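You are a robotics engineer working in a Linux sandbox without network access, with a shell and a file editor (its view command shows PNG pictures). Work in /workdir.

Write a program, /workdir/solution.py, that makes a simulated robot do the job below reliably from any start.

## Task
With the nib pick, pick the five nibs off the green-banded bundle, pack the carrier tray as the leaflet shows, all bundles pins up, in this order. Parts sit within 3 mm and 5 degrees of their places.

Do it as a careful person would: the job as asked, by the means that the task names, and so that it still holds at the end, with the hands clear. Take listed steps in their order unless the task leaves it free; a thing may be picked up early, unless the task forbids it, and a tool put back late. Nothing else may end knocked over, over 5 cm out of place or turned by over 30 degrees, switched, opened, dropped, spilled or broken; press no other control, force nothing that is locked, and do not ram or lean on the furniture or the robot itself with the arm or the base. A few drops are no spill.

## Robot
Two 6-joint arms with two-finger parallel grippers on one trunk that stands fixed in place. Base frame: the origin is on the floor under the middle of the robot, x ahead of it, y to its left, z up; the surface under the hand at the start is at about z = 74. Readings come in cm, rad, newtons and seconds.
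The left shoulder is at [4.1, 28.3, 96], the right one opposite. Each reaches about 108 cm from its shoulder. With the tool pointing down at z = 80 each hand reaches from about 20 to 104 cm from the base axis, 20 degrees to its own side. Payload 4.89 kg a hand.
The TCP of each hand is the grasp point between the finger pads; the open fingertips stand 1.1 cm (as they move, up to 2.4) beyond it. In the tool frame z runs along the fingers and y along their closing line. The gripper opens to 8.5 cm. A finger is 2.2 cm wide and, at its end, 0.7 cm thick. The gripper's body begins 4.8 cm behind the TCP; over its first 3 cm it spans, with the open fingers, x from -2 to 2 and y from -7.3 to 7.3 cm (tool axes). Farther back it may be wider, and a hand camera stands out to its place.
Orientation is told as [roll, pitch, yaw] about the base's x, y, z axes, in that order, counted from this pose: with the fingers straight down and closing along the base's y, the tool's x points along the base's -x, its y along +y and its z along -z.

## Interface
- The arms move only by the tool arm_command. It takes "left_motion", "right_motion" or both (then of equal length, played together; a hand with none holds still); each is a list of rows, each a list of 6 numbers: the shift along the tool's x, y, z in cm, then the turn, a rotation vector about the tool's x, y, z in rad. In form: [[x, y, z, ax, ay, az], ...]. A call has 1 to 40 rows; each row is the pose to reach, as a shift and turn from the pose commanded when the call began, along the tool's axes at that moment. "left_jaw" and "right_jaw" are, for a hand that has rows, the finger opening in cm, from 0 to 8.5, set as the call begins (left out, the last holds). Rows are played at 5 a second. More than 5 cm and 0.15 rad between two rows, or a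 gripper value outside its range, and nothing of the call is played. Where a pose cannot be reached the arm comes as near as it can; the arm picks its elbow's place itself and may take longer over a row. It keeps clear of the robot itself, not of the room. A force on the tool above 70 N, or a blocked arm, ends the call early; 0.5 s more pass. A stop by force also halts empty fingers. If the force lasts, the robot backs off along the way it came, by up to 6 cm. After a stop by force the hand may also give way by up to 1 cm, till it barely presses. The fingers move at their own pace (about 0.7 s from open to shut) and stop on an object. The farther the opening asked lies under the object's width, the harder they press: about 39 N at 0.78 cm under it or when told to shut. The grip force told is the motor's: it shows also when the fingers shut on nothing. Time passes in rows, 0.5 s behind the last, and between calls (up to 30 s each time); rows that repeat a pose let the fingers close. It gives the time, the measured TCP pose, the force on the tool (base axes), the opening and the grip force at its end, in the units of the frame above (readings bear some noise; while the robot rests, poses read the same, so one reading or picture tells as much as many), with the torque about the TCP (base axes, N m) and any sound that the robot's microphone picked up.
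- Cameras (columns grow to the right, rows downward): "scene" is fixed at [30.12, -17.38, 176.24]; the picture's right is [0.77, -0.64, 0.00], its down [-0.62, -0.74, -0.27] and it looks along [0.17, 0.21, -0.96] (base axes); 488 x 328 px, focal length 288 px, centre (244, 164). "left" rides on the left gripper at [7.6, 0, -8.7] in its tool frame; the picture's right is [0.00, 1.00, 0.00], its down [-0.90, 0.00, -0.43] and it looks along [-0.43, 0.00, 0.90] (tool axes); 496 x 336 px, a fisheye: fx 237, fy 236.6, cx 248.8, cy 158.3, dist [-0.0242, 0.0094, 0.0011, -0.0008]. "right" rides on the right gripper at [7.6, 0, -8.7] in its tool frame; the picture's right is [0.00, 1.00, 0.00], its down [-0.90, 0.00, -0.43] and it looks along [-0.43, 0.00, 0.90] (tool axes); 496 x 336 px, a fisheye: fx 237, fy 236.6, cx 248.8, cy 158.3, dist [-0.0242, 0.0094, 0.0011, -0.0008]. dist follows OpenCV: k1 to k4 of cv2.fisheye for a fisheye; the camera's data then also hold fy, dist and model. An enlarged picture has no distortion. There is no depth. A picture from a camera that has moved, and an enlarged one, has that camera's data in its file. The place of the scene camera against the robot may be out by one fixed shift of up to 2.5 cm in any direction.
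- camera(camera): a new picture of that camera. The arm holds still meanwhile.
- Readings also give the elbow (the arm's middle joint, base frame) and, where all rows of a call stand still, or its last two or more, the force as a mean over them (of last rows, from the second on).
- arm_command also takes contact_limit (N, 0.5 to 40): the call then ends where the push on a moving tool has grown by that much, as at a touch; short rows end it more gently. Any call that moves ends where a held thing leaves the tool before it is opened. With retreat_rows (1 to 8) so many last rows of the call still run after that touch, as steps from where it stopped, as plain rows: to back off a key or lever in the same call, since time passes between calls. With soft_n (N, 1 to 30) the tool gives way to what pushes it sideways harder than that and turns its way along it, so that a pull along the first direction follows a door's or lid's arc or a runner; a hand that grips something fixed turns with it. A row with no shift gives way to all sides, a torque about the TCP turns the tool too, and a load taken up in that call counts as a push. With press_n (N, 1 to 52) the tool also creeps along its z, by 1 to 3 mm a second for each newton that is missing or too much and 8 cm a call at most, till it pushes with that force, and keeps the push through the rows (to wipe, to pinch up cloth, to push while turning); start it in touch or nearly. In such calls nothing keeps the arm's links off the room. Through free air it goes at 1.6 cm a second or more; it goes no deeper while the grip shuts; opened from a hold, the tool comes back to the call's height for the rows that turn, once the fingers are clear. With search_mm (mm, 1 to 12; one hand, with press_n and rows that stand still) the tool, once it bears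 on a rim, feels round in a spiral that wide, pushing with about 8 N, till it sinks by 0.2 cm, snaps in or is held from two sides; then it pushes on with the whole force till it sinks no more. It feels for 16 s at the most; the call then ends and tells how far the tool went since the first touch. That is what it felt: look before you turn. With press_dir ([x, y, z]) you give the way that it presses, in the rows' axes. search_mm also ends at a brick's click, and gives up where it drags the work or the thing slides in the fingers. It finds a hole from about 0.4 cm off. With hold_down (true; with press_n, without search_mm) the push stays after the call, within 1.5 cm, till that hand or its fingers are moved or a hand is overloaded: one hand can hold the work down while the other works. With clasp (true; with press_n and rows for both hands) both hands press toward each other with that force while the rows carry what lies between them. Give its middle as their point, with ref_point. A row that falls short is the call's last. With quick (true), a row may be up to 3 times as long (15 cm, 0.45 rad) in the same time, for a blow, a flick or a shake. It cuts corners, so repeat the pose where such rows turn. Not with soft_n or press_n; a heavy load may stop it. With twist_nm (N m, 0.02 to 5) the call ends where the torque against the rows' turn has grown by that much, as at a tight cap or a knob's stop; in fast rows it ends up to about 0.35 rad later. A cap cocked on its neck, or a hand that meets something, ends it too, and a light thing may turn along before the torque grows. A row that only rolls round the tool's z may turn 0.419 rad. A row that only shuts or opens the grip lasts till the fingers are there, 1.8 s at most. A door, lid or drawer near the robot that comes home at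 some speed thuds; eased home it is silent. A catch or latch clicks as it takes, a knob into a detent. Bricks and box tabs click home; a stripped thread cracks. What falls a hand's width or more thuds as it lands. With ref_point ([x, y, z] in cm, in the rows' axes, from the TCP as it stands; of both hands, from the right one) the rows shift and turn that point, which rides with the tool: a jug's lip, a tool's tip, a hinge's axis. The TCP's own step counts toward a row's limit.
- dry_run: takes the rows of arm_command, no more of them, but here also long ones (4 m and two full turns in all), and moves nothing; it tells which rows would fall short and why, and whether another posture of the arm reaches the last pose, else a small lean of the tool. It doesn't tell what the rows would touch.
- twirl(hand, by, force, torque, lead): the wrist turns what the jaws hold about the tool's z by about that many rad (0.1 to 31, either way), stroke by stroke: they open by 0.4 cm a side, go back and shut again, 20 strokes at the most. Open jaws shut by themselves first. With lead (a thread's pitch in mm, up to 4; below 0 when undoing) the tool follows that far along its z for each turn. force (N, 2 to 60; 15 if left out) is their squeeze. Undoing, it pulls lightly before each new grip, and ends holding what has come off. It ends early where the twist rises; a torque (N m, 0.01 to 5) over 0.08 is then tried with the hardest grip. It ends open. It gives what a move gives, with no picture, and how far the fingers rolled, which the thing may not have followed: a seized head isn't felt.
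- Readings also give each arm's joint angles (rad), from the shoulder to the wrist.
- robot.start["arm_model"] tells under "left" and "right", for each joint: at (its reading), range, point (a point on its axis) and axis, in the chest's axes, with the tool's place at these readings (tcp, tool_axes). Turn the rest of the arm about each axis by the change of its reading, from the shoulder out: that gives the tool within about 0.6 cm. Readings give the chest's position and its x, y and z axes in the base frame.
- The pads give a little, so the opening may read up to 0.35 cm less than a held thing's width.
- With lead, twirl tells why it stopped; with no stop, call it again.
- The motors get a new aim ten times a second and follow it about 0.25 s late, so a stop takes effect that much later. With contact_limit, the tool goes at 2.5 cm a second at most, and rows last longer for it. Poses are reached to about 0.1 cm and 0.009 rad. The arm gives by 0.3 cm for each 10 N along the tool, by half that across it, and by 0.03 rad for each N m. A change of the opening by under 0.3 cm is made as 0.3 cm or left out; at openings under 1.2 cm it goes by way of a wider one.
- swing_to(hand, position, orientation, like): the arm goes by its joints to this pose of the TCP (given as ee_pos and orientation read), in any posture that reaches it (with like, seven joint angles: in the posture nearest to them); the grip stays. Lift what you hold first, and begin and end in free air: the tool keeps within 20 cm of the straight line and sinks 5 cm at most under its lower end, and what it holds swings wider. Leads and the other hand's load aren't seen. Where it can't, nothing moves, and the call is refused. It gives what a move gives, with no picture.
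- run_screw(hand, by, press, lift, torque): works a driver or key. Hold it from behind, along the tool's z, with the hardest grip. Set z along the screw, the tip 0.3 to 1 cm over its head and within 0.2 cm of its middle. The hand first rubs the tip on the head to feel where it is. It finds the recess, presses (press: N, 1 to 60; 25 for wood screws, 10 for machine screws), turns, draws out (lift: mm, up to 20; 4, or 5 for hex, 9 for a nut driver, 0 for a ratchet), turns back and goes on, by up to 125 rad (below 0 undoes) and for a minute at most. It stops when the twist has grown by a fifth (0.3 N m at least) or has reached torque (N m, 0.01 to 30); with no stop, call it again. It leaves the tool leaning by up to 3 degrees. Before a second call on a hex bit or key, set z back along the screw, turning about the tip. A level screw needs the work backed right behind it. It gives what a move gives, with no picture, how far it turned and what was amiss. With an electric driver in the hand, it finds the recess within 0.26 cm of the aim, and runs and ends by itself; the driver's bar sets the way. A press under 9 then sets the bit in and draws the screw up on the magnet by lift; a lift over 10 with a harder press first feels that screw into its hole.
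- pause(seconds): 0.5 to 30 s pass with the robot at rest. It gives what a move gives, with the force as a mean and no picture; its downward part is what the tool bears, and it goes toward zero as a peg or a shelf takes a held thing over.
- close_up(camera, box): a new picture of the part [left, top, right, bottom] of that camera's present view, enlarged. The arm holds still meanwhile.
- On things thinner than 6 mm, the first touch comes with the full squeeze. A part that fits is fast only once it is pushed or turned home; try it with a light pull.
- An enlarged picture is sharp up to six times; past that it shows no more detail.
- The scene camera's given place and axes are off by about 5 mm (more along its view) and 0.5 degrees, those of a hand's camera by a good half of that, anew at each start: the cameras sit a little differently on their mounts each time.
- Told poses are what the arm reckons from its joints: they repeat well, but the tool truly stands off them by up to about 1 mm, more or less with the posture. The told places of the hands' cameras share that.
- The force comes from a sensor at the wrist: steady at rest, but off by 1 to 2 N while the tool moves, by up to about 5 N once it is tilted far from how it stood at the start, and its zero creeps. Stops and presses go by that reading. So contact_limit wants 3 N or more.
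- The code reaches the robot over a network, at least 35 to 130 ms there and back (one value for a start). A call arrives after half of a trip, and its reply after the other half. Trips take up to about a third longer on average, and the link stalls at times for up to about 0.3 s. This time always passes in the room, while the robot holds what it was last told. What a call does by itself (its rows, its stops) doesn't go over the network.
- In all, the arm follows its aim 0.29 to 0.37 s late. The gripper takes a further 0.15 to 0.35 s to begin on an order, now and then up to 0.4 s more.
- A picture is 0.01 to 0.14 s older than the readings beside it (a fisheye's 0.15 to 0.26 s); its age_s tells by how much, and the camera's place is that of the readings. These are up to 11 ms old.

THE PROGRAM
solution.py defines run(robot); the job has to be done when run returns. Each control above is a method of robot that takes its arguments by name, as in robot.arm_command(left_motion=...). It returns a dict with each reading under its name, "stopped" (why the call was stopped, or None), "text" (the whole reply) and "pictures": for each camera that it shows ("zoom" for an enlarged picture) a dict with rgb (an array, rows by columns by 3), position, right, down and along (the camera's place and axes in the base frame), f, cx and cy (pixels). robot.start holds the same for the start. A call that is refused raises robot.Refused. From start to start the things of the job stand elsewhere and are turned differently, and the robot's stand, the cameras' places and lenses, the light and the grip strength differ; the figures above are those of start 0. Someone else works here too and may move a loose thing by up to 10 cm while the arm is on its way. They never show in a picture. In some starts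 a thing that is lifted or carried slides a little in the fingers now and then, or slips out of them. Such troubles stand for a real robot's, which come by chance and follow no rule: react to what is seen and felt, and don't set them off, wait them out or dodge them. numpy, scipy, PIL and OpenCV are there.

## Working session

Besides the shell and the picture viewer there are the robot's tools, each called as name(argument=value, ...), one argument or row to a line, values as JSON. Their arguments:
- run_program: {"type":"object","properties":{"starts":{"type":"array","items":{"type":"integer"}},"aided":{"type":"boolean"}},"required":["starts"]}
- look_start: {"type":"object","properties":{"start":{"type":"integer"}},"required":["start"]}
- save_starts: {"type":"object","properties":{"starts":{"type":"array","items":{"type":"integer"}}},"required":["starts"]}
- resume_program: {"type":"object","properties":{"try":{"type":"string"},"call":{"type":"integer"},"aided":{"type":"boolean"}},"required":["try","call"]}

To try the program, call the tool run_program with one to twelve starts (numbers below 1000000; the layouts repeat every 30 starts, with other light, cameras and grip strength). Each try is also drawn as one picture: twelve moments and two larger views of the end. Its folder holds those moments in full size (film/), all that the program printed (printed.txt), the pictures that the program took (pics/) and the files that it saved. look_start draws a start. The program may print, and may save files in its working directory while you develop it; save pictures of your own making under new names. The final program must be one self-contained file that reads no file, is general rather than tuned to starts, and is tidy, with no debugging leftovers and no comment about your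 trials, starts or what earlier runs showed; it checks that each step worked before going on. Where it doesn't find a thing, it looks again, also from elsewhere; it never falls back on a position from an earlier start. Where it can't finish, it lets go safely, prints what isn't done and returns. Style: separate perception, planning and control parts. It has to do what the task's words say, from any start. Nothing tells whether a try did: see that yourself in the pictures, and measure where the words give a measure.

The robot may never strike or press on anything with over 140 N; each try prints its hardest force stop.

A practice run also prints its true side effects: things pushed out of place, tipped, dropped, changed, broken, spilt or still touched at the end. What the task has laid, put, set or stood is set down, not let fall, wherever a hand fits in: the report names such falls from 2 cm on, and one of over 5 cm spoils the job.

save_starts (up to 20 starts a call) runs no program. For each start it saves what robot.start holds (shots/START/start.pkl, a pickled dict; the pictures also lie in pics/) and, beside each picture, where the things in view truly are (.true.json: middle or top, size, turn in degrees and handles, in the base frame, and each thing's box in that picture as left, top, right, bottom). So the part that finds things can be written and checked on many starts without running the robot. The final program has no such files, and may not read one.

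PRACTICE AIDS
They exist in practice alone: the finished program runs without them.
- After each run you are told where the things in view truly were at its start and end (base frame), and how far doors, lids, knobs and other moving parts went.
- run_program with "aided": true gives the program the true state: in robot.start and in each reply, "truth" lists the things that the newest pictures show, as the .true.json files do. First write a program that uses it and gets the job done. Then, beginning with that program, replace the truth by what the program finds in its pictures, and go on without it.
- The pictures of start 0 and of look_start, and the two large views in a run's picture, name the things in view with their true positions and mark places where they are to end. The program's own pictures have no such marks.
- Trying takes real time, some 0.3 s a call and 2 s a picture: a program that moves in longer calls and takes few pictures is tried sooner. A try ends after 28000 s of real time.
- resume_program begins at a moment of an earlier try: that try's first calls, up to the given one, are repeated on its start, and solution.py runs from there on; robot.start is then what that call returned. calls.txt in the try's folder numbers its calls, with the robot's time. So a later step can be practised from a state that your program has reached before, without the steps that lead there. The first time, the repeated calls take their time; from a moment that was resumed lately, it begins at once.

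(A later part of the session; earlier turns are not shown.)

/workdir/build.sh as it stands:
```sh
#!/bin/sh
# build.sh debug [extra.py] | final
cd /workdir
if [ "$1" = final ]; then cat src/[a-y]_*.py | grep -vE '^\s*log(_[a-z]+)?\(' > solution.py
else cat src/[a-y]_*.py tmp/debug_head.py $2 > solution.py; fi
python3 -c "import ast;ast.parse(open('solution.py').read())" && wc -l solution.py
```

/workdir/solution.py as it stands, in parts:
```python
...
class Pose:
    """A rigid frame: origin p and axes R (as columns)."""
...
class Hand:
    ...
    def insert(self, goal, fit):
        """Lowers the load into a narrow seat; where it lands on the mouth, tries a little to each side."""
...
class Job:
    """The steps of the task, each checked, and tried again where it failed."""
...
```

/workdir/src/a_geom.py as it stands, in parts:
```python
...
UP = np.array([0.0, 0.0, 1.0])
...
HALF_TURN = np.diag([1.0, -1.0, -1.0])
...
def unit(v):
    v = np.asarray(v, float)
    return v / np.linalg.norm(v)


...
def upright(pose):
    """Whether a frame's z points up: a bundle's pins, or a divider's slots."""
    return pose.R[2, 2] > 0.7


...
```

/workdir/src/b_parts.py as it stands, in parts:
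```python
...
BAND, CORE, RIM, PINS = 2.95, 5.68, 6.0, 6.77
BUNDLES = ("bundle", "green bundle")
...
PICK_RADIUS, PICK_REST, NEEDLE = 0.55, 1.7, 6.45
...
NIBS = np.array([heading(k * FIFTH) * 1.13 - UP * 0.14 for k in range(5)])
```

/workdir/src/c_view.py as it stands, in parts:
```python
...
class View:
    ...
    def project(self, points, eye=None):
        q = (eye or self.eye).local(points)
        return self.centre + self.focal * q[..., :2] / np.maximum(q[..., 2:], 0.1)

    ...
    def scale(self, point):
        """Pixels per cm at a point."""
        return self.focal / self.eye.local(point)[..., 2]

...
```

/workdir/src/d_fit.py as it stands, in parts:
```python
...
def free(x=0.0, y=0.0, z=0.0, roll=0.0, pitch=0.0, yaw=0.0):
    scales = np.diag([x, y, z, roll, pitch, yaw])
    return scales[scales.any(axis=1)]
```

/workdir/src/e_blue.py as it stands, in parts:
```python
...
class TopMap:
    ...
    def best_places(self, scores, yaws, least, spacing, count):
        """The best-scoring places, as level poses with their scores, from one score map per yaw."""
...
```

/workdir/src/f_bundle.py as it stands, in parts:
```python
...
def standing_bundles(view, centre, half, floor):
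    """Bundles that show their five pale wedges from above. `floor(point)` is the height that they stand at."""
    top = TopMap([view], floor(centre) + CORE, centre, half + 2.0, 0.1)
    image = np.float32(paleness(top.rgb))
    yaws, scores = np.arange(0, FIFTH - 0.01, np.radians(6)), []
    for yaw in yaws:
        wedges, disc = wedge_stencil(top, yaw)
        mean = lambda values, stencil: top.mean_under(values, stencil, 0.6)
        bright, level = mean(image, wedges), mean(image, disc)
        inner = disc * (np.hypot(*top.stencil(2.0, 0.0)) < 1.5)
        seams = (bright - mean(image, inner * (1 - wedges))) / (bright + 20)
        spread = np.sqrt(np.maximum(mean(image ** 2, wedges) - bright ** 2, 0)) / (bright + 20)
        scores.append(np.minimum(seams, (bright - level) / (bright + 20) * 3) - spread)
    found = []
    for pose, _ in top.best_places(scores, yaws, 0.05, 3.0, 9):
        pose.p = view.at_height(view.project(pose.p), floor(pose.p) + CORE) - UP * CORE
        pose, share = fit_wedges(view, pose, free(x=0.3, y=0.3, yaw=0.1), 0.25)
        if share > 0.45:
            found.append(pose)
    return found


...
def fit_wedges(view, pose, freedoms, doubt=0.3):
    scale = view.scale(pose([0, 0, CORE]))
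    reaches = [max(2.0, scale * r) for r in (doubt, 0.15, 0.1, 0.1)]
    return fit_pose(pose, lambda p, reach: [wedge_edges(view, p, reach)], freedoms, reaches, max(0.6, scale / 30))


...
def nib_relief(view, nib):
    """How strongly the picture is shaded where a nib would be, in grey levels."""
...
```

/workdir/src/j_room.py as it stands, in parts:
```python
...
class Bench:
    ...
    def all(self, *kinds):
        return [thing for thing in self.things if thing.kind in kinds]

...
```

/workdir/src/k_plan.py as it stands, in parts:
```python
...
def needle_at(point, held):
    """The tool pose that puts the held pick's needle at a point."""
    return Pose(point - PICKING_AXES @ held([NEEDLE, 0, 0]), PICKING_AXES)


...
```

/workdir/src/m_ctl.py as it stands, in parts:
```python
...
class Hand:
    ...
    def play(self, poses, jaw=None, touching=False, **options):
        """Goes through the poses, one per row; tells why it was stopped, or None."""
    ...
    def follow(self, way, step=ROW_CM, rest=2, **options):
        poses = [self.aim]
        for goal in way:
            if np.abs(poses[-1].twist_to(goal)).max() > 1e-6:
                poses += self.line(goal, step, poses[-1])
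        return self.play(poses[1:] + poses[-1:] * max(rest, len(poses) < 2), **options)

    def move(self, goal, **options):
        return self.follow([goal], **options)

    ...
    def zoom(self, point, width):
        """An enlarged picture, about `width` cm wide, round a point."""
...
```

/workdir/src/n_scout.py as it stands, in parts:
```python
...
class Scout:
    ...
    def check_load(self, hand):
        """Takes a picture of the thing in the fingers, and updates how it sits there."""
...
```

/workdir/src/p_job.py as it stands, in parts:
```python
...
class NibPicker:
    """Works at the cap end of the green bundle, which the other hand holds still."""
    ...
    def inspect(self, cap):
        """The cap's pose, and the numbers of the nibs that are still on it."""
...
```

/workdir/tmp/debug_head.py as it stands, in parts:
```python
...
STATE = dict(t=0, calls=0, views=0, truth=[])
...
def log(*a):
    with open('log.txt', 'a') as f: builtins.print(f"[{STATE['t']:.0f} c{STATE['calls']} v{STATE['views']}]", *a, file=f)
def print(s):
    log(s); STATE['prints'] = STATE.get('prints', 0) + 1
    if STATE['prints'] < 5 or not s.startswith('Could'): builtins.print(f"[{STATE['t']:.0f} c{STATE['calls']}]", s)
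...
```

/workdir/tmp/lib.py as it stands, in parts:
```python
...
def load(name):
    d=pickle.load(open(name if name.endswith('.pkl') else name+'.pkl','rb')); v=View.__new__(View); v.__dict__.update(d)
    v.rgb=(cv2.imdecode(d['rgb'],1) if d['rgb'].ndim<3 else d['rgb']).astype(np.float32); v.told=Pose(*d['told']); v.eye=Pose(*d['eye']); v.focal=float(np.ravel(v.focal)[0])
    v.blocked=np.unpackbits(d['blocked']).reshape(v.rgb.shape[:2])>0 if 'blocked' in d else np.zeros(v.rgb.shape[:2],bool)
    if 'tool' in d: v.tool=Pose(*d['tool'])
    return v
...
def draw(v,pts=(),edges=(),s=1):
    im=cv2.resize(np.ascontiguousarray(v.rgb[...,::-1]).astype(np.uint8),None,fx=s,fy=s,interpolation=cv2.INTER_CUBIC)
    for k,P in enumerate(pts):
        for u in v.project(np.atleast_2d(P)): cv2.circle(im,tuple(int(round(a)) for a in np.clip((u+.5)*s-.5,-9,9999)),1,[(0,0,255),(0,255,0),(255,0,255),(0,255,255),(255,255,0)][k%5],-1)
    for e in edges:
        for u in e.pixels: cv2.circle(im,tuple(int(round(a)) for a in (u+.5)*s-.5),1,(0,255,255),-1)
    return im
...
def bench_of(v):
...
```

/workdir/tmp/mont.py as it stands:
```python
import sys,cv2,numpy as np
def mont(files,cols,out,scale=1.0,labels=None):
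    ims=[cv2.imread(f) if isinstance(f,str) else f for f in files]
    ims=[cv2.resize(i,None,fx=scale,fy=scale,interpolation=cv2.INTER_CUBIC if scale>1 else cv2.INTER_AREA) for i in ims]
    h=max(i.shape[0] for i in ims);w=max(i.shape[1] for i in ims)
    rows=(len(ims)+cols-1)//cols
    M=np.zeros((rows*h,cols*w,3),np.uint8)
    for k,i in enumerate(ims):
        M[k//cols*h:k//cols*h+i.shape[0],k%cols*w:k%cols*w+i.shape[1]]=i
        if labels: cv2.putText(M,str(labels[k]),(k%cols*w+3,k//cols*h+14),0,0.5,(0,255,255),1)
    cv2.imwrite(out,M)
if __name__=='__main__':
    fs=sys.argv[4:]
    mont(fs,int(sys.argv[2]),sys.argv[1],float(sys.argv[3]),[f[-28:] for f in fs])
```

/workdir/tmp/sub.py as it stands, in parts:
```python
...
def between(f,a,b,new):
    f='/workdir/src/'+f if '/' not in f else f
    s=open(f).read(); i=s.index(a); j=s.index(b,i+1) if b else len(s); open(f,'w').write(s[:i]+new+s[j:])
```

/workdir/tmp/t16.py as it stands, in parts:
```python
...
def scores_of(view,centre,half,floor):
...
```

View /workdir/runs/016_start0/film.png

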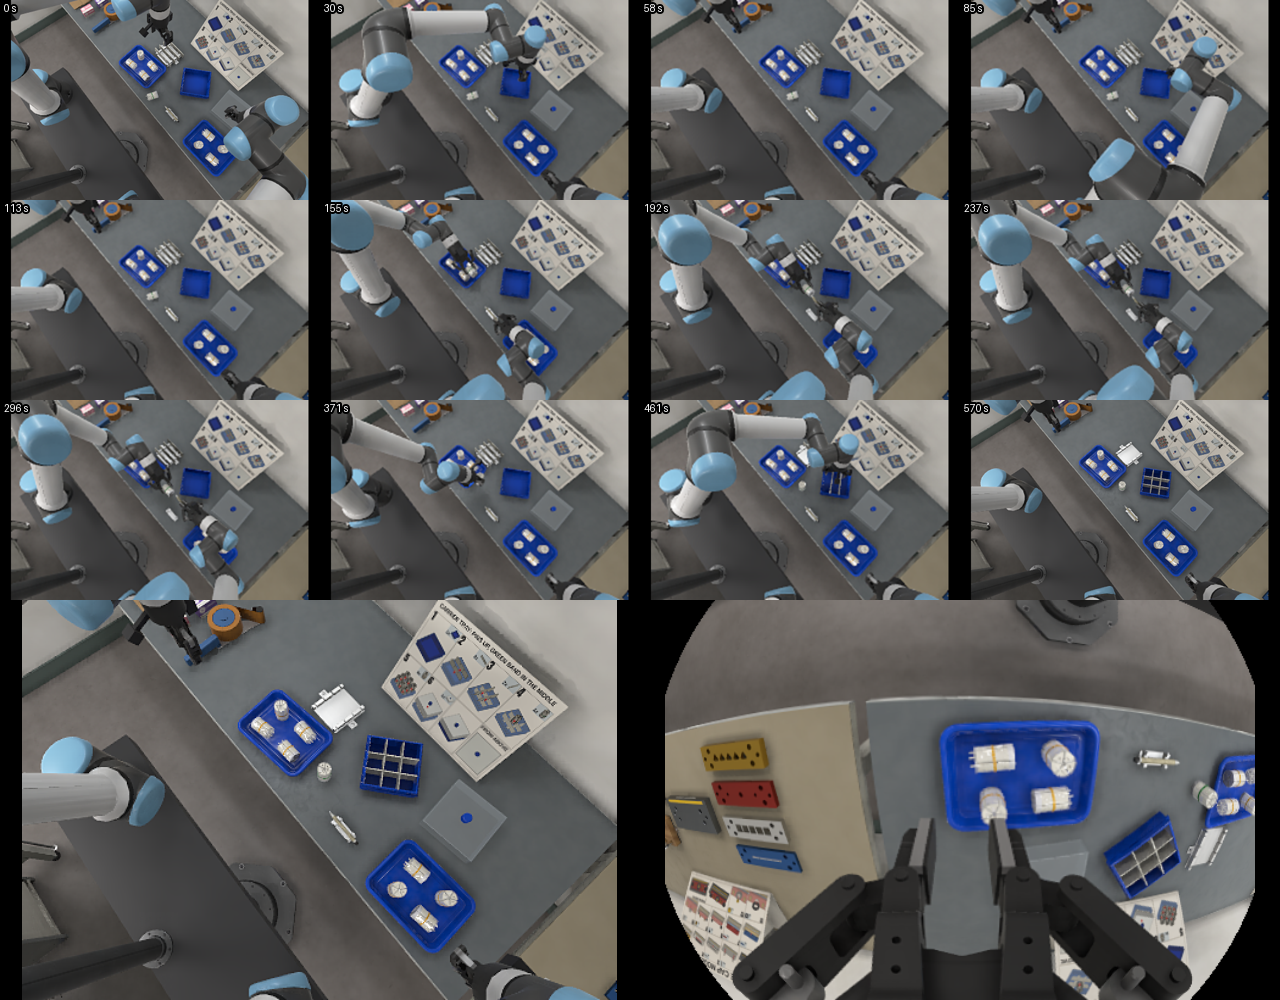

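```bash
cd /workdir && cat > tmp/t17.py <<'E'
from lib import *
import sys
exec(open('tmp/t16.py').read().split('for n in sys')[0])
for d in ['014_start0','014_start1','014_start4','014_start9','016_start5','016_start0']:
    o=[];empty=[]
    for f in sorted(glob.glob(f'runs/{d}/v*.pkl')):
        v=load(f)
        if not v.truth: empty.append(int(f[-7:-4]))
        if int(f[-7:-4])<50: continue
        b=bench_of(v); held=[x for x in v.things if x[5]]
        if held: continue
        ts=[t for t in b.all(*BUNDLES) if upright(t.pose) and np.linalg.norm(v.project(t.middle)-248)<40 and v.scale(t.middle)>25]
        if ts:
            (p,s),parts=scores_of(v,ts[0].pose.p,1.5,b.floor); p.p=p.p-UP*CORE
            q,sh=fit_wedges(v,p,free(x=.3,y=.3,yaw=.1),.25); o.append(f'{s:.2f}/{sh:.2f}')
    print(d,' '.join(o),'empty',empty)
E
python3 tmp/t17.py; grep -nE "STEP|Could|tray goal|set down|lowered|misfit|seen tray|stopped" runs/016_start15/printed.txt | grep -v "row 29\|row 30"| cut -c1-170 | sed -n 3,45p
```

```text
014_start0 0.05/0.73 0.09/0.71 0.07/0.73 0.06/0.78 0.05/0.66 0.05/0.62 empty []
014_start1 0.08/0.73 0.14/0.88 0.08/0.70 0.08/0.74 0.11/0.73 0.08/0.76 0.14/0.86 0.09/0.75 0.13/0.88 0.09/0.74 0.14/0.82 0.08/0.70 0.13/0.79 0.05/0.79 0.11/0.82 0.09/0.76 0.12/0.87 empty []
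014_start4 0.10/0.75 0.17/0.85 0.09/0.70 0.09/0.77 0.08/0.74 0.08/0.78 0.09/0.74 0.09/0.76 0.09/0.75 0.12/0.79 0.12/0.78 0.10/0.80 0.11/0.77 empty [64, 65, 66, 67, 68]
014_start9 0.08/0.76 0.10/0.70 0.09/0.74 0.12/0.74 0.05/0.70 0.11/0.76 0.09/0.74 0.10/0.71 0.07/0.72 0.08/0.76 0.08/0.79 empty [73, 74, 75, 76, 77, 78, 79, 80, 81]
016_start5 0.07/0.78 0.12/0.83 0.07/0.68 0.15/0.74 0.06/0.76 0.09/0.82 0.07/0.77 0.10/0.80 0.08/0.77 0.09/0.80 0.04/0.77 0.04/0.77 0.05/0.77 0.10/0.82 0.02/0.77 0.02/0.79 0.02/0.81 0.02/0.80 0.02/0.78 0.02/0.79 empty []
016_start0 0.05/0.76 0.05/0.75 0.05/0.74 0.05/0.76 0.05/0.76 0.05/0.73 empty [71, 72, 73, 74, 75, 76, 77, 78, 79, 80, 81, 82, 83]
163:Could not yet pick the nibs off the green bundle: a nib does not come off.
165:[533s c345 v80]    reply right stopped in row 11 (right hand): CONTACT [ 0.562  0.039 -0.648] [2.3 0.9 0.9] 1.04 []
166:[533s c345 v80] set down pick [ 58.041 -16.233  75.7  ] 0.04
167:[553s c352 v80]    reply left stopped in row 11 (left hand): CONTACT [-0.748 -0.098 -0.704] [ 1.7 -0.6  2.3] 4.05 []
168:[553s c352 v80] set down green bundle [61.27   3.528 74.   ] 0.21
198:[654s c407 v91]    reply right stopped in row 11 (right hand): CONTACT [ 0.701 -0.052 -0.664] [1.7 1.1 0.2] 1.04 []
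199:[654s c407 v91] set down pick [ 58.041 -16.233  75.7  ] 0.15
202:[673s c415 v92]    reply left stopped in row 8 (left hand): CONTACT [ 0.937 -0.041 -0.944] [ 1.4 -1.2  1.7] 4.08 []
203:[673s c415 v92] set down green bundle [61.25   3.589 74.   ] 0.51
204:[678s c418 v92] STEP put the pick back
205:[678s c418 v92] STEP fit the dividers
209:Could not yet fit the dividers: the left hand has no way to grasp the divider.
219:[720s c433 v97]   seen tray [76.65 -7.43 74.05] change [-0.02  0.02  0.  ] [0.  0.  0.1] vs truth [ 0.05 -0.03 -2.15] yaw 40.5/131.0 tilt 0.0/0
220:[728s c435 v97]    reply left stopped in row 28 (left hand): CONTACT [-0.045 -0.012 -0.995] [0.  0.8 0.9] 0.29 []
222:[728s c435 v97] lowered divider 0.1
224:[735s c440 v98]   seen tray [76.69 -7.4  74.05] change [0.05 0.03 0.  ] [0.  0.  0.1] vs truth [ 0.09 -0.   -2.15] yaw 40.6/131.0 tilt 0.0/0
227:[735s c441 v99] misfit divider 0.03
228:[735s c441 v99] tray goal [75.693 -5.9   74.046] 0.0
231:[747s c443 v100]   seen tray [76.72 -7.4  74.05] change [ 0.03 -0.    0.  ] [ 0.  0. -0.] vs truth [ 0.12 -0.   -2.15] yaw 40.6/131.0 tilt 0.0/0
233:[758s c449 v100]    reply left stopped in row 5 (left hand): CONTACT [-0.035  0.07  -1.17 ] [ 0.  -0.5 -0.4] 1.04 []
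235:[765s c454 v101]   seen tray [75.56 -5.76 74.  ] change [-0.13  0.07  0.  ] [0.  0.  0.1] vs truth [-0.04  0.04 -2.2 ] yaw 40.8/131.0 tilt 0.0/0
236:Could not yet fit the dividers: the right hand has no way to grasp the divider.
239:Could not yet fit the dividers: the right hand has no way to grasp the divider.
242:Could not yet fit the dividers: the right hand has no way to grasp the divider.
245:Could not yet fit the dividers: the right hand has no way to grasp the divider.
248:Could not yet fit the dividers: the right hand has no way to grasp the divider.
251:Could not yet fit the dividers: the right hand has no way to grasp the divider.
```

```bash
cd /workdir && sed -n 20,203p runs/016_start15/printed.txt | grep -vE "star \[|cap share|refit_held" | cut -c1-150 | sed 's/ change.*vs truth/ vt/; s/yaw.*//' | awk '{printf "%s%s", $0, (($0 ~ /swept|green|Could|STEP|down/) ? "\n" : " ")}' | sed 's/\[[0-9]*s c[0-9]* v[0-9]*\]//2g; s/  */ /g' | cut -c1-290
```

```text
[162s c71 v27] seen pick [ 58.04 -16.27 75.7 ] vt [ 0.04 -0.07 0. ] gap 1.04 cap [61.278 -7.192 88.292] reliefs [15.641 14.554 14.209 13.394 14.185] seen pick [ 64.25 -15.45 85.01] vt [ 0.05 -0.05 -0.09] floor at -0.2 [-0.2 1.8 -1.1] swept [ 1. 1.1 -0.2]
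[200s c97 v32] cap [61.266 -7.234 88.32 ] reliefs [ 0.385 15.556 14.059 14.396 13.005] seen pick [ 64.31 -15.37 85.62] vt [ 0.01 -0.07 -0.08] floor at -0.2 [-0.5 1.9 0. ] swept [ 0.1 2.3 -0.9]
[222s c113 v35] cap [61.271 -7.202 88.308] reliefs [ 0.466 0.397 14.518 13.164 14.003] seen pick [ 64.28 -15.4 85.63] vt [ 0.08 -0.1 -0.07] floor at -0.15 [ 0.4 1.9 -0.2] swept [ 0.8 2.1 -0.6]
[242s c128 v38] cap [61.259 -7.223 88.308] reliefs [ 0.405 0.326 14.11 13.292 13.239] seen pick [ 64.28 -15.37 85.51] vt [ 0.08 -0.07 -0.09] floor at -0.15 [0.4 1.5 0. ] swept [ 0.5 2.4 -0.4]
[262s c143 v41] cap [61.28 -7.232 88.322] reliefs [ 0.338 0.325 13.317 13.066 13.442] seen pick [ 64.31 -15.42 85.49] vt [ 0.01 -0.12 -0.01] floor at -0.25 [-0.6 1.3 0.2] swept [-0.3 0.2 0.1]
[284s c160 v44] cap [61.259 -7.146 88.244] reliefs [ 0.417 0.377 14.974 14.346 14.757] seen pick [ 64.32 -15.44 85.53] vt [ 0.02 -0.14 -0.07] floor at -0.05 [-0.4 1. -0.3] swept [-0.4 1.9 -0.5]
[302s c173 v47] cap [61.227 -7.185 88.268] reliefs [ 0.468 0.312 14.259 13.689 14.222] seen pick [ 64.25 -15.33 85.39] vt [ 0.05 -0.13 -0.01] floor at -0.15 [-0.6 2. -0.3] swept [-0.7 1.7 -0.6]
[322s c188 v50] cap [61.239 -7.175 88.277] reliefs [ 0.483 0.372 14.166 13.197 13.994] seen pick [ 64.24 -15.38 85.44] vt [ 0.04 -0.08 -0.06] floor at -0.15 [-0.1 2.2 -1.3] swept [-0.4 1.6 -0.3]
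[341s c203 v53] cap [61.257 -7.257 88.336] reliefs [ 0.349 0.259 12.961 12.202 12.563] seen pick [ 64.22 -15.39 85.39] vt [ 0.02 -0.09 -0.01] floor at -0.25 [0.7 2.8 0.1] swept [ 1.1 2.4 -0.3]
[364s c220 v56] cap [61.253 -7.203 88.3 ] reliefs [ 0.373 0.329 0.528 14.209 13.117] seen pick [ 64.24 -15.44 85.43] vt [ 0.04 -0.04 -0.07] floor at -0.15 [-0.4 1.4 -0.2] swept [ 0.6 2.3 -0.3]
[384s c235 v59] cap [61.24 -7.232 88.326] reliefs [ 0.402 0.343 0.508 13.601 13.424] seen pick [ 64.19 -15.38 85.36] vt [-0.01 -0.08 -0.04] floor at -0.2 [-0.2 2. -1.2] swept [ 0.3 1.3 -0.6]
[406s c251 v62] cap [61.251 -7.235 88.316] reliefs [ 0.358 0.399 0.43 13.476 13.84 ] seen pick [ 64.23 -15.42 85.38] vt [ 0.03 -0.12 -0.02] floor at -0.15 [ 0.1 1.3 -0.1] swept [-0.6 1.4 -0.5]
[425s c266 v65] cap [61.252 -7.172 88.283] reliefs [ 0.411 0.356 0.463 13.331 13.631] seen pick [ 64.24 -15.42 85.31] vt [ 0.04 -0.12 -0.09] floor at -0.1 [-0.6 1.5 -0.2] swept [-1.1 1.6 -0.3]
[443s c280 v68] cap [61.232 -7.206 88.297] reliefs [ 0.375 0.361 0.379 14.417 14.118] seen pick [ 64.19 -15.36 85.27] vt [-0.01 -0.06 -0.03] floor at -0.15 [-0.3 1.6 0.1] swept [ 0.7 2.2 -0.3]
[461s c292 v69] reply right fell short [-0.352 -0.022 0.215] [2.4 1.2 0.1] 1.04 right joints allow a turn about the tool's z of: [1.745, -4.189] cap [61.239 -7.158 88.271] reliefs [ 0.464 0.395 0.409 13.333 14.118] seen pick [ 64.26 -15.38 85.71] vt [ 0.06 -0.08 0.01] floor at -0.2 [ 0.5 2
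[485s c311 v74] cap [61.254 -7.133 88.256] reliefs [ 0.447 0.393 0.486 13.606 15.274] seen pick [ 64.28 -15.27 85.66] vt [ 0.08 -0.07 -0.04] floor at -0.15 [-0.7 1.7 0.2] swept [-0.7 1.3 -0.2]
[504s c326 v77] cap [61.232 -7.191 88.282] reliefs [ 0.413 0.235 0.37 13.702 13.024] seen pick [ 64.24 -15.32 85.58] vt [ 0.04 -0.12 -0.02] floor at -0.15 [-0.1 1.1 -0.2] swept [ 0. 0.1 -0.1]
[524s c341 v80] cap [61.242 -7.189 88.291] reliefs [ 0.404 0.364 0.469 12.562 13.201] Could not yet pick the nibs off the green bundle: a nib does not come off.
[528s c343 v80] at persist:2206 > pick_nibs:2255 > clear:2132 reply right stopped in row 11 (right hand): CONTACT [ 0.562 0.039 -0.648] [2.3 0.9 0.9] 1.04 [] set down pick [ 58.041 -16.233 75.7 ] 0.04
[553s c352 v80] reply left stopped in row 11 (left hand): CONTACT [-0.748 -0.098 -0.704] [ 1.7 -0.6 2.3] 4.05 [] set down green bundle [61.27 3.528 74. ] 0.21
[558s c355 v80] take green bundle [61.31 3.409 76.95 ] [62.002 3.809 78.3 ] [-0.612 -0.354 -0.707] 5.58
[572s c357 v81] seen green bundle [60.57 3.44 77.39] vt [ 0.07 -0.06 -0.01] 
[578s c360 v81] gap 4.08 take pick [ 58.085 -16.294 75.7 ] [ 58.084 -17.294 77. ] [ 0. 0.707 -0.707] 2.59 refit pick 1.0 seen pick [ 58.1 -16.3 75.7] vt [ 0. -0.1 0. ] gap 1.04 cap [61.293 -7.498 87.868] reliefs [16.722 17.117 0.722 0.55 0.426] seen pick [ 64.21 -15.37 84.98] vt [ 0.01 -0.
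[628s c390 v87] cap [61.294 -7.438 87.838] reliefs [ 0.232 15.557 0.751 0.573 0.337] seen pick [ 64.29 -15.6 85.17] vt [ 0.09 -0.1 -0.03] floor at -0.0 [-0.2 1.5 -0.4] swept [-0.3 1.3 -1.5]
[644s c402 v90] cap [61.271 -7.535 87.903] reliefs [0.304 0.5 0.878 0.442 0.463] seen pick [ 64.22 -19.36 86.21] vt [ 0.02 -0.06 -0.09] reply right stopped in row 11 (right hand): CONTACT [ 0.701 -0.052 -0.664] [1.7 1.1 0.2] 1.04 [] set down pick [ 58.041 -16.233 75.7 ] 0.15
[658s c411 v92] refit pick 1.0 seen pick [ 57.93 -16.11 75.7 ] vt [ 0.03 -0.11 0. ] reply left stopped in row 8 (left hand): CONTACT [ 0.937 -0.041 -0.944] [ 1.4 -1.2 1.7] 4.08 [] set down green bundle [61.25 3.589 74. ] 0.51
```

```bash
cd /workdir && sed -n '1,3p;126,130p' runs/016_start15/calls.txt | cut -c1-200; grep -n "c128 \|c129 \|c130" runs/016_start15/printed.txt | cut -c1-100; python3 - <<'E'
import sys; sys.path.insert(0,'tmp'); from sub import *
between('tmp/debug_head.py','class Spy:',None,'''import io, zlib, base64
class Packer(pickle.Pickler):
    def persistent_id(self, o):
        if isinstance(o, Spy) or isinstance(o, View): return ('none', '')
        if isinstance(o, type) and o.__module__ == Pose.__module__: return ('class', o.__name__)
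        if isinstance(o, type) and issubclass(o, Exception): return ('none', '')
        if isinstance(o, np.ndarray) and o.ndim == 3 and o.size > 1e5: return ('array', o.shape)
class Unpacker(pickle.Unpickler):
    def persistent_load(self, pid): return {'none': lambda a: None, 'class': lambda a: globals()[a], 'array': lambda a: np.zeros(a, np.uint8)}[pid[0]](pid[1])
def snapshot():
    job = STATE.get('job')
    if job:
        f = io.BytesIO(); replies = [h.reply for h in job.hands.values()]
        for h in job.hands.values(): h.reply = None
        Packer(f).dump(job)
        for h, r in zip(job.hands.values(), replies): h.reply = r
        with open('states.pkl', 'ab') as g: pickle.dump((STATE['calls'], zlib.compress(f.getvalue())), g)
class Spy:
    def __init__(self, robot): self._r, self.last = robot, {}
    def __getattr__(self, n):
        a = getattr(self._r, n)
        if n in ('close_up', 'camera', 'arm_command'):
            def f(**k):
                snapshot(); r = a(**k)
                if n != 'arm_command': self.last = r
                return r
            return f
        return a
SAVED = None
def experiment(job):
    steps = job.steps()[1:]; job.steps = lambda: steps; STATE['job'] = None; job.run()
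def run(robot):
    t0 = time.time(); robot = Spy(robot)
    if SAVED:
        job = Unpacker(io.BytesIO(zlib.decompress(base64.b64decode(SAVED)))).load()
        job.troubles = (Trouble, robot.Refused, ValueError); job.scout.panoramas = []
        for h in job.hands.values(): h.robot, h.jaw = robot, None
        experiment(job)
    else:
        job = STATE['job'] = Job(robot); job.run()
    print(f"real {round(time.time() - t0)} cpu {round(time.process_time())}")
''')
E
cat > resume.sh <<'E'
#!/bin/sh
# resume.sh RUN CALL [experiment.py]
cd /workdir; ./build.sh debug $3
python3 - $1 $2 <<'P'
import sys,pickle,base64
f=open(f'runs/{sys.argv[1]}/states.pkl','rb')
while True:
    n,b=pickle.load(f)
    if n==int(sys.argv[2]): break
open('solution.py','a').write(f"\nSAVED = {base64.b64encode(b)!r}\n")
P
E
chmod +x resume.sh; grep -n "reply" src/*.py | grep -v log_ | cut -c1-140
```

```text
1 2.4 s arm_command
2 4.1 s arm_command
3 4.1 s close_up
126 239.8 s close_up
127 241.8 s arm_command
128 241.8 s close_up
129 242.4 s close_up
130 245.0 s arm_command
46:[242s c128 v38] star [0.144, 0.037]
47:[242s c128 v38] star [0.148, 0.036]
48:[242s c128 v38] cap share 1.0
49:[242s c128 v38] cap [61.259 -7.223 88.308] reliefs [ 0.405  0.326 14.11  13.292 13.239]
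50:[242s c129 v39] refit_held pick 0.98
51:[242s c129 v39]   seen pick [ 64.28 -15.37  85.51] change [ 0.   -0.01 -0.01] [-0.1 -0.  -0. ] vs
src/m_ctl.py:21:    def note(self, reply):
src/m_ctl.py:22:        get = lambda key: np.array(reply[f"{self.name}_{key}"], float)
src/m_ctl.py:26:        self.reply = reply
src/m_ctl.py:39:            reply = self.robot.arm_command(**orders, **options)
src/m_ctl.py:40:            self.note(reply)
src/m_ctl.py:41:            self.partner.note(reply)
src/m_ctl.py:45:            stopped = reply["stopped"] or ("fell short" if astray and not touching else None)
src/m_ctl.py:159:        reply = self.robot.close_up(camera=self.name, box=np.r_[centre - half, centre + half].tolist())
src/m_ctl.py:160:        view = View(reply["pictures"]["zoom"], self.correction)
```

```bash
cd /workdir && cat > tmp/t18.py <<'E'
from lib import *
ims=[]
for n in ['016_start15/v037','016_start15/v038','016_start15/v039']:
    v=load('runs/'+n); ims.append(draw(v))
cv2.imwrite('tmp/a.png',np.hstack(ims))
E
python3 tmp/t18.py
```

```text
(no output)
```

View /workdir/tmp/a.png

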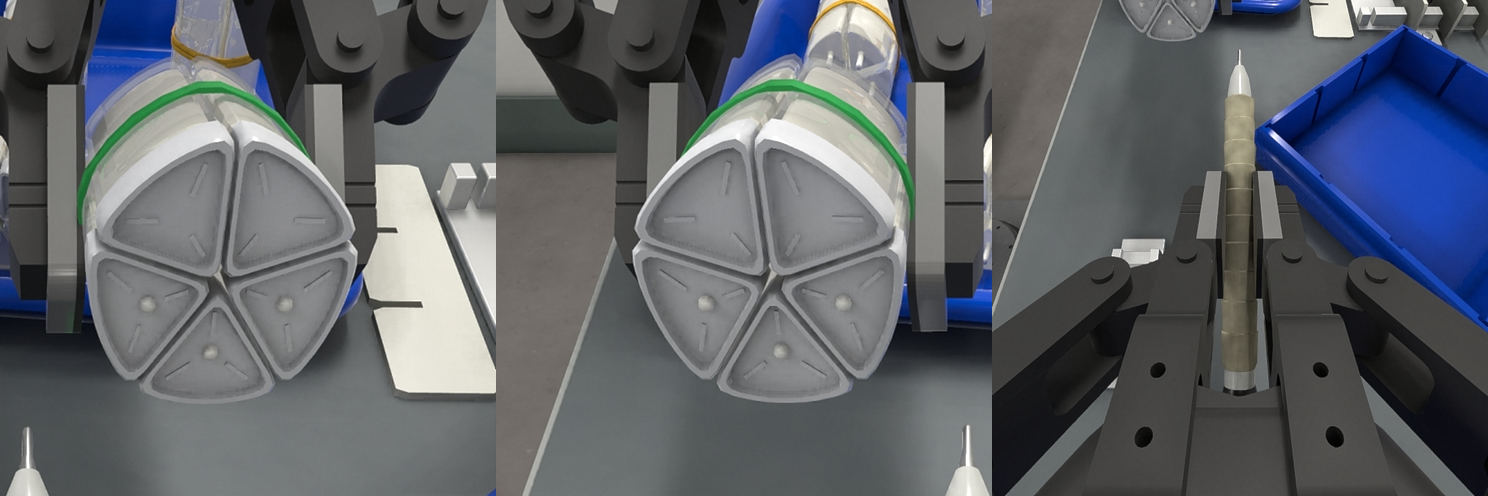

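```bash
cd /workdir && python3 - <<'E'
import sys; sys.path.insert(0,'tmp'); from sub import *
sub('m_ctl.py',"        self.reply = reply\n","")
sub('tmp/debug_head.py',"""        f = io.BytesIO(); replies = [h.reply for h in job.hands.values()]
        for h in job.hands.values(): h.reply = None
        Packer(f).dump(job)
        for h, r in zip(job.hands.values(), replies): h.reply = r
""","""        f = io.BytesIO(); Packer(f).dump(job)
""")
sub('f_bundle.py',"top.best_places(scores, yaws, 0.05, 3.0, 9)","top.best_places(scores, yaws, 0.05 if half > 3 else -0.08, 3.0, 9)")
E
cat > tmp/e5.py <<'E'

class Done(BaseException): pass
def clear(self, cap):
    cap, present = self.inspect(cap); log("CAP", cap.p.tolist(), cap.R.tolist())
    hand = self.hand
    for index in present:
        self.scout.check_load(hand)
        nib, normal = cap(NIBS[index]), cap.R[:, 2]
        way = unit(np.cross(UP, normal)); B = np.array([way, np.cross(normal, way), normal])
        at = lambda aside, out: needle_at(nib + way * aside + normal * out, hand.held)
        hand.follow([at(-0.33, 1.2), at(-0.33, 0.5)], step=1.0, rest=4)
        resting, own = hand.partner.force, hand.force
        state = lambda s: log(s, (B @ (hand.pose(hand.held([NEEDLE, 0, 0])) - nib)).round(2), (B @ (hand.partner.force - resting)).round(1), (B @ (hand.force - own)).round(1))
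        log("NIB", index, (B @ (nib - cap.p)).round(2))
        for out in np.arange(0.15, -0.6, -0.05):
            hand.play([at(-0.33, out)] * 3, touching=True)
            if (resting - hand.partner.force) @ normal > 1.0:
                break
        state(f"floor {out:.2f}"); hand.zoom(nib, 2.5)
        for k, aside in enumerate(np.arange(-0.26, 0.4, 0.07)):
            hand.play([at(aside, out)] * 3, touching=True); state(f"  {aside:.2f}")
            if k in (3, 6): hand.zoom(nib, 2.5)
        hand.move(at(0.3, 1.2), step=0.5, rest=0, touching=True)
        cap, _ = self.inspect(cap)
    raise Done
NibPicker.clear = clear
_run2 = run
def run(robot):
    try: _run2(robot)
    except Done: pass
E
./build.sh debug tmp/e5.py
```

```text
2443 solution.py
```

run_program(
  starts=[15],
)

```text
start 15: the program ran to its end; ended at 358 s after 225 calls; force stops 0; side effects: ct sample is still touched; picture: runs/017_start15/film.png
truly, at the start (base frame, cm): nib pick middle [58.0, -16.2, 75.7], turned -90.0 degrees; green-banded bundle middle [59.2, -4.9, 76.0], turned 174.0 degrees; carrier tray middle [76.6, -7.4, 76.2], turned 131.0 degrees; slotted divider middle [73.5, 14.6, 74.1], turned -91.0 degrees; slotted divider middle [80.3, 14.0, 76.3], turned -90.0 degrees; slotted divider middle [83.7, 14.0, 76.3], turned -90.0 degrees; slotted divider middle [87.1, 14.0, 76.3], turned -90.0 degrees; picked tube bundle middle [59.0, 28.1, 76.3], turned -92.0 degrees; picked tube bundle middle [66.7, 27.2, 77.7], turned -57.0 degrees; picked tube bundle middle [57.8, 17.8, 76.3], turned 75.0 degrees; picked tube bundle middle [65.5, 16.8, 76.3], turned -99.0 degrees; picked tube bundle middle [56.8, -37.9, 77.7], turned 71.0 degrees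; picked tube bundle middle [64.6, -37.6, 76.3], turned 94.0 degrees; picked tube bundle middle [57.1, -48.2, 76.3], turned -86.0 degrees; picked tube bundle middle [64.9, -48.0, 77.7], turned -169.0 degrees; dust hood middle [82.6, -39.1, 77.2], turned -81.0 degrees
truly, at the end (base frame, cm): nib pick middle [64.3, -18.7, 85.8], turned -90.0 degrees; green-banded bundle middle [61.1, 10.5, 86.6], turned -5.0 degrees; carrier tray middle [76.6, -7.4, 76.2], turned 131.0 degrees; slotted divider middle [73.5, 14.6, 74.1], turned -91.0 degrees; slotted divider middle [80.3, 14.0, 76.3], turned -90.0 degrees; slotted divider middle [83.7, 14.0, 76.3], turned -90.0 degrees; slotted divider middle [87.1, 14.0, 76.3], turned -90.0 degrees; picked tube bundle middle [59.0, 28.1, 76.3], turned -92.0 degrees; picked tube bundle middle [66.7, 27.2, 77.7], turned -57.0 degrees; picked tube bundle middle [57.8, 17.8, 76.3], turned 75.0 degrees; picked tube bundle middle [65.5, 16.8, 76.3], turned -99.0 degrees; picked tube bundle middle [56.8, -37.9, 77.7], turned 71.0 degrees; picked tube bundle middle [64.6, -37.6, 76.3], turned 94.0 degrees; picked tube bundle middle [57.1, -48.2, 76.3], turned -86.0 degrees; picked tube bundle middle [64.9, -48.0, 77.7], turned -169.0 degrees; dust hood middle [82.6, -39.1, 77.2], turned -81.0 degrees
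[143 c64] Could not yet pick the nibs off the green bundle: the green bundle is not where it was.
```

```bash
cd /workdir && sed -n '/STEP pick/,$p' runs/017_start15/log.txt | grep -vE "star \[|cap share|refit_held" | cut -c1-150 | sed 's/^\[[0-9]* //; s/  */ /g' | head -95
```

```text
c61 v26] STEP pick the nibs off the green bundle
c61 v26] take green bundle [59.711 -5.042 76. ] [58.367 -4.918 76.8 ] [ 0.704 -0.065 -0.707] 5.58
c64 v27] refit green bundle 0.0
c64 v27] Could not yet pick the nibs off the green bundle: the green bundle is not where it was.
c64 v27] at persist:2205 > pick_nibs:2246 > take:1964 > approach:1955 > check:1912 > confirm:1906
c68 v28] looked for green bundle [59.711 -5.042 76. ] 0.0 [[65.9, 1.3, 76.0]]
c68 v28] take green bundle [65.879 1.28 76. ] [64.708 1.952 76.8 ] [ 0.613 -0.352 -0.707] 5.58
c71 v29] refit green bundle 0.83
c71 v29] seen green bundle [65.9 1.26 76. ] change [ 0.38 -0.27 0. ] [-0.7 0. 0. ] 
c74 v29] gap 4.05
c76 v29] take pick [ 58.042 -16.233 75.7 ] [ 58.044 -17.233 77. ] [-0.001 0.707 -0.707] 2.59
c78 v30] refit pick 1.0
c78 v30] seen pick [ 58.03 -16.27 75.7 ] change [-0.01 -0.04 0. ] [ 0. 0. -0.] 
c81 v30] gap 1.04
c88 v32] cap [61.233 -6.824 87.47 ] reliefs [14.723 14.636 14.318 13.711 14.774]
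c88 v32] CAP [61.232540036404366, -6.824053783095148, 87.47001081345046] [[0.5854394740791593, -0.8109973597028544, 0.004238031844784957], [0.210
c89 v33] seen pick [ 64.29 -15.46 84.99] change [ 0.02 -0.01 -0.01] [-0.1 -0. 0.1] 
c90 v33] NIB 0 [ 0.66 0.92 -0.14]
c97 v33] floor -0.15 [-0.3 0.02 -0.09] [ 0.1 0.4 -1.4] [-0.5 -0.2 1.7]
c99 v34] -0.26 [-0.3 0.03 -0.09] [ 0.1 0.5 -1.6] [-0.4 -0.4 1.4]
c100 v34] -0.19 [-0.21 0.06 -0.1 ] [ 0.4 0.2 -1.7] [-0.7 0. 1.5]
c101 v34] -0.12 [-0.17 0.07 -0.09] [ 1.5 0.4 -1.9] [-1.7 0.1 1.3]
c102 v34] -0.05 [-0.13 0.02 -0.13] [ 2.5 -0.4 -1.9] [-2.9 1.2 1.6]
c104 v35] 0.02 [-0.04 0.04 -0.12] [ 0.3 0. -1.7] [-0.7 0.6 1.5]
c105 v35] 0.09 [ 0.04 0.06 -0.11] [ 0.4 0.4 -1.6] [-1. 0.3 1.4]
c106 v35] 0.16 [ 0.13 0.06 -0.11] [ 0.4 0.3 -1.2] [-0.8 0.2 1.4]
c108 v36] 0.23 [ 0.21 -0. -0.1 ] [-0.2 0.2 -0.8] [-0.2 0.6 0.6]
c109 v36] 0.30 [ 0.29 0.01 -0.09] [-0.1 0.6 -0.7] [-0.5 0.3 0.7]
c110 v36] 0.37 [ 0.37 0.01 -0.09] [ 0.1 0.3 -1.1] [-1.1 0.2 0.7]
c115 v38] cap [61.222 -6.815 87.484] reliefs [ 0.512 15.626 15.604 15.806 14.36 ]
c116 v39] seen pick [ 64.3 -14.97 84.81] change [ 0.01 0.03 -0. ] [-0. -0.1 0.1] 
c117 v39] NIB 1 [-0.66 0.92 -0.14]
c125 v39] floor -0.20 [-0.34 0.02 -0.11] [-0.2 0.5 -1.6] [ 0.4 -1. 2.2]
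c127 v40] -0.26 [-0.27 -0.04 -0.11] [ 0.6 -0.1 -2.2] [-0.2 0.2 2.6]
c128 v40] -0.19 [-0.21 -0.04 -0.09] [ 0.8 0.4 -1.5] [-0.3 -0.3 2. ]
c129 v40] -0.12 [-0.13 -0.04 -0.1 ] [ 1.9 0.4 -1.5] [-1.1 -0.5 2.1]
c130 v40] -0.05 [-0.13 -0.04 -0.1 ] [ 2.5 0.3 -1.5] [-1.9 -0.6 1.8]
c132 v41] 0.02 [-0.12 -0.04 -0.11] [ 2.7 0.3 -1.6] [-2.3 -0.4 1.8]
c133 v41] 0.09 [ 0.11 0. -0.11] [ 1. -0.2 -2.2] [-0.6 -0. 2.9]
c134 v41] 0.16 [ 0.11 0. -0.11] [ 1.1 -0.2 -2.3] [-0.3 -0.3 2.6]
c136 v42] 0.23 [ 0.16 0.02 -0.09] [ 1.2 -0. -1.9] [-0.8 0.1 2.4]
c137 v42] 0.30 [ 0.26 -0.06 -0.12] [ 0.9 -0.5 -2.1] [-0.4 0.2 2.5]
c138 v42] 0.37 [ 0.34 -0.06 -0.11] [ 0.8 0. -1.6] [-0.8 -0.3 2.1]
c143 v44] cap [61.221 -6.856 87.514] reliefs [ 0.385 0.405 14.319 14.759 14.363]
c144 v45] seen pick [ 64.26 -15.03 84.75] change [ 0.01 -0.01 -0. ] [-0.1 -0.1 0.1] 
c145 v45] NIB 2 [-1.07 -0.36 -0.14]
c153 v45] floor -0.20 [-0.31 -0.02 -0.17] [-0. 0.7 -1.9] [-0.6 -0.1 2.3]
c155 v46] -0.26 [-0.31 -0.03 -0.16] [ 0.2 0.8 -2. ] [-0.5 -0.2 2.2]
c156 v46] -0.19 [-0.23 -0.09 -0.16] [-0.1 0.1 -2.2] [-0.4 0.7 2.4]
c157 v46] -0.12 [-0.14 -0.07 -0.14] [ 0.8 0.4 -1.9] [-0.7 -0.3 1.6]
c158 v46] -0.05 [-0.11 -0.05 -0.15] [ 1.6 0.4 -1.5] [-2.1 -0.4 1.5]
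c160 v47] 0.02 [-0.11 -0.03 -0.14] [ 2.2 0.7 -1.8] [-2.4 -0.6 1.6]
c161 v47] 0.09 [ 0.04 -0.01 -0.14] [ 0.5 0.2 -1.7] [-0.4 -0.1 1.8]
c162 v47] 0.16 [ 0.12 -0.08 -0.16] [ 0.6 0. -2.1] [-0.3 0.2 1.9]
c164 v48] 0.23 [ 0.19 -0.07 -0.16] [ 0.7 0.5 -1.7] [-0.2 -0.4 1.4]
c165 v48] 0.30 [ 0.28 -0.08 -0.14] [ 0.6 0.4 -1.5] [-0.3 -0.5 1.5]
c166 v48] 0.37 [ 0.38 -0.02 -0.14] [ 0.5 0.3 -1.4] [-0.3 0.1 0.9]
c171 v50] cap [61.225 -6.811 87.479] reliefs [ 0.416 0.317 0.42 13.52 13.799]
c172 v51] seen pick [ 64.3 -15. 84.82] change [0.02 0.01 0.01] [-0. -0. -0.] 
c173 v51] NIB 3 [ 0.01 -1.13 -0.14]
c179 v51] floor -0.10 [-0.36 -0.08 -0.08] [-0.6 -0. -1. ] [0.6 0.5 0.5]
c181 v52] -0.26 [-0.28 -0.08 -0.08] [ 0.3 0.3 -1.4] [-0.4 0.2 0.7]
c182 v52] -0.19 [-0.21 -0.09 -0.07] [-0.3 0.2 -0.8] [-0.2 0.6 0.5]
c183 v52] -0.12 [-0.18 -0.05 -0.08] [ 1. 0.2 -1.2] [-1.2 0.3 1. ]
c184 v52] -0.05 [-0.13 -0.06 -0.11] [ 1.8 0.6 -1.5] [-2.1 0.2 1.3]
c186 v53] 0.02 [-0.06 -0.07 -0.11] [ 2.1 1. -1.6] [-2.6 -0.3 1.2]
c187 v53] 0.09 [ 0.14 -0.11 -0.04] [-0.5 0.8 -0.1] [ 0.3 0.3 -0.3]
c188 v53] 0.16 [ 0.2 -0.06 -0.09] [-0.1 0.8 -0.2] [-1. 0. 0.7]
c190 v54] 0.23 [ 0.2 -0.06 -0.09] [ 0.3 0.8 -0.3] [-0.8 -0. 0.5]
c191 v54] 0.30 [ 0.29 -0.06 -0.09] [ 0.4 0.9 -0.7] [-1.2 -0.1 1.2]
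c192 v54] 0.37 [ 0.35 -0.06 -0.1 ] [ 0.3 0.8 -0.8] [-0.9 -0.2 1. ]
c197 v56] cap [61.232 -6.754 87.465] reliefs [ 0.472 0.345 0.51 14.664 13.65 ]
c198 v57] seen pick [ 64.29 -14.99 84.73] change [0.01 0.01 0.01] [ 0. -0. 0.] 
c199 v57] NIB 4 [ 1.08 -0.34 -0.14]
c205 v57] floor -0.10 [-0.32 -0.06 -0.06] [-0.6 0.1 -1.7] [ 0.9 -0.3 1.7]
c207 v58] -0.26 [-0.25 -0.04 -0.06] [ 0.6 -0.1 -1.8] [-0.4 -0.1 1.8]
c208 v58] -0.19 [-0.17 -0.1 -0.06] [ 0.5 -0.6 -2.2] [-0.1 0.7 2.1]
c209 v58] -0.12 [-0.11 -0.09 -0.04] [ 1.2 0.1 -1.8] [-1. 0.1 2.4]
c210 v58] -0.05 [-0.07 -0.12 -0.07] [ 1.5 0.3 -1.7] [-1.7 0.1 2.1]
c212 v59] 0.02 [-0.01 -0.15 -0.07] [-0.1 0.5 -2.2] [-0.1 -1.1 2.3]
c213 v59] 0.09 [ 0.08 -0.12 -0.07] [ 0.3 0.2 -1.9] [-0.2 -1.3 2.1]
c214 v59] 0.16 [ 0.16 -0.11 -0.06] [ 0.2 -0.4 -1.6] [-0.5 -0.3 1.8]
c216 v60] 0.23 [ 0.28 -0.09 -0.06] [ 0.1 -0.3 -1.5] [-0.5 -0.2 2. ]
c217 v60] 0.30 [ 0.27 -0.09 -0.06] [ 0.2 -0.4 -1.6] [-0.7 -0.2 1.7]
c218 v60] 0.37 [ 0.34 -0.08 -0.09] [ 0.2 -0.4 -1.3] [-0.4 -0.2 1.7]
c223 v62] cap [61.211 -6.824 87.484] reliefs [ 0.51 0.352 0.502 15.348 14.812]
```

```bash
cd /workdir && cat > tmp/e6.py <<'E'

METHODS = [("slow", 1, 0), ("fast", 1, 0), ("slow", 4, 0), ("fast", 4, 0), ("fast", 2, 1)]
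def experiment(job):
    hand = job.hands['right']; left = job.hands['left']; picker = NibPicker(hand, job.scout)
    cap, present = picker.inspect(left.pose @ left.held @ Pose(R=HALF_TURN))
    for index, (speed, push, chisel) in zip(present, METHODS):
        job.scout.check_load(hand)
        nib, normal = cap(NIBS[index]), cap.R[:, 2]
        way = unit(np.cross(UP, normal))
        if chisel: way = np.cross(normal, way)
        B = np.array([way, np.cross(normal, way), normal])
        log("NIB", index, speed, push, chisel)
        for off in (-0.2, 0.2, -0.16, 0.16, -0.12, 0.12, -0.08, 0.08, -0.04, 0.04, 0):
            at = lambda aside, out: needle_at(nib + np.array([aside, off, out]) @ B, hand.held)
            hand.follow([at(-0.33, 1.0), at(-0.33, 0.3)], step=1.0, rest=4)
            resting = left.force
            state = lambda: f"{(B @ (hand.pose(hand.held([NEEDLE, 0, 0])) - nib)).round(2)} {(B @ (left.force - resting)).round(1)}"
            for out in np.arange(-0.05, -0.8, -0.06):
                hand.play([at(-0.33, out)] * 3, touching=True)
                if (resting - left.force) @ normal > push: break
            a = state()
            hand.move(at(0.35, out), step=0.08 if speed == "slow" else 2, touching=True); b = state()
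            hand.follow([at(0.3, 1.0), needle_at(nib + normal + [0, 0, -1.2], hand.held)], step=1)
            r = nib_relief(hand.zoom(cap.p, 6.5), nib)
            log(off, round(out, 2), a, b, round(r, 1))
            if r < 3: break
        cap, _ = picker.inspect(cap)
E
./resume.sh 017_start15 88 tmp/e6.py
```

```text
2440 solution.py
```

resume_program(
  try="017_start15",
  call=88,
  aided=true,
)

```text
start 15: the program ran to its end; ended at 394 s after 147 calls; force stops 0; side effects: ct sample is still touched; picture: runs/018_start15/film.png
truly, at the start (base frame, cm): nib pick middle [58.0, -16.2, 75.7], turned -90.0 degrees; green-banded bundle middle [59.2, -4.9, 76.0], turned 174.0 degrees; carrier tray middle [76.6, -7.4, 76.2], turned 131.0 degrees; slotted divider middle [73.5, 14.6, 74.1], turned -91.0 degrees; slotted divider middle [80.3, 14.0, 76.3], turned -90.0 degrees; slotted divider middle [83.7, 14.0, 76.3], turned -90.0 degrees; slotted divider middle [87.1, 14.0, 76.3], turned -90.0 degrees; picked tube bundle middle [59.0, 28.1, 76.3], turned -92.0 degrees; picked tube bundle middle [66.7, 27.2, 77.7], turned -57.0 degrees; picked tube bundle middle [57.8, 17.8, 76.3], turned 75.0 degrees; picked tube bundle middle [65.5, 16.8, 76.3], turned -99.0 degrees; picked tube bundle middle [56.8, -37.9, 77.7], turned 71.0 degrees; picked tube bundle middle [64.6, -37.6, 76.3], turned 94.0 degrees; picked tube bundle middle [57.1, -48.2, 76.3], turned -86.0 degrees; picked tube bundle middle [64.9, -48.0, 77.7], turned -169.0 degrees; dust hood middle [82.6, -39.1, 77.2], turned -81.0 degrees
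truly, at the end (base frame, cm): nib pick middle [64.3, -14.7, 85.0], turned -90.0 degrees; green-banded bundle middle [61.1, -3.5, 86.6], turned -5.0 degrees; carrier tray middle [76.6, -7.4, 76.2], turned 131.0 degrees; slotted divider middle [73.5, 14.6, 74.1], turned -91.0 degrees; slotted divider middle [80.3, 14.0, 76.3], turned -90.0 degrees; slotted divider middle [83.7, 14.0, 76.3], turned -90.0 degrees; slotted divider middle [87.1, 14.0, 76.3], turned -90.0 degrees; picked tube bundle middle [59.0, 28.1, 76.3], turned -92.0 degrees; picked tube bundle middle [66.7, 27.2, 77.7], turned -57.0 degrees; picked tube bundle middle [57.8, 17.8, 76.3], turned 75.0 degrees; picked tube bundle middle [65.5, 16.8, 76.3], turned -99.0 degrees; picked tube bundle middle [56.8, -37.9, 77.7], turned 71.0 degrees; picked tube bundle middle [64.6, -37.6, 76.3], turned 94.0 degrees; picked tube bundle middle [57.1, -48.2, 76.3], turned -86.0 degrees; picked tube bundle middle [64.9, -48.0, 77.7], turned -169.0 degrees; dust hood middle [82.6, -39.1, 77.2], turned -81.0 degrees
[394 c147] real 386 cpu 6
```

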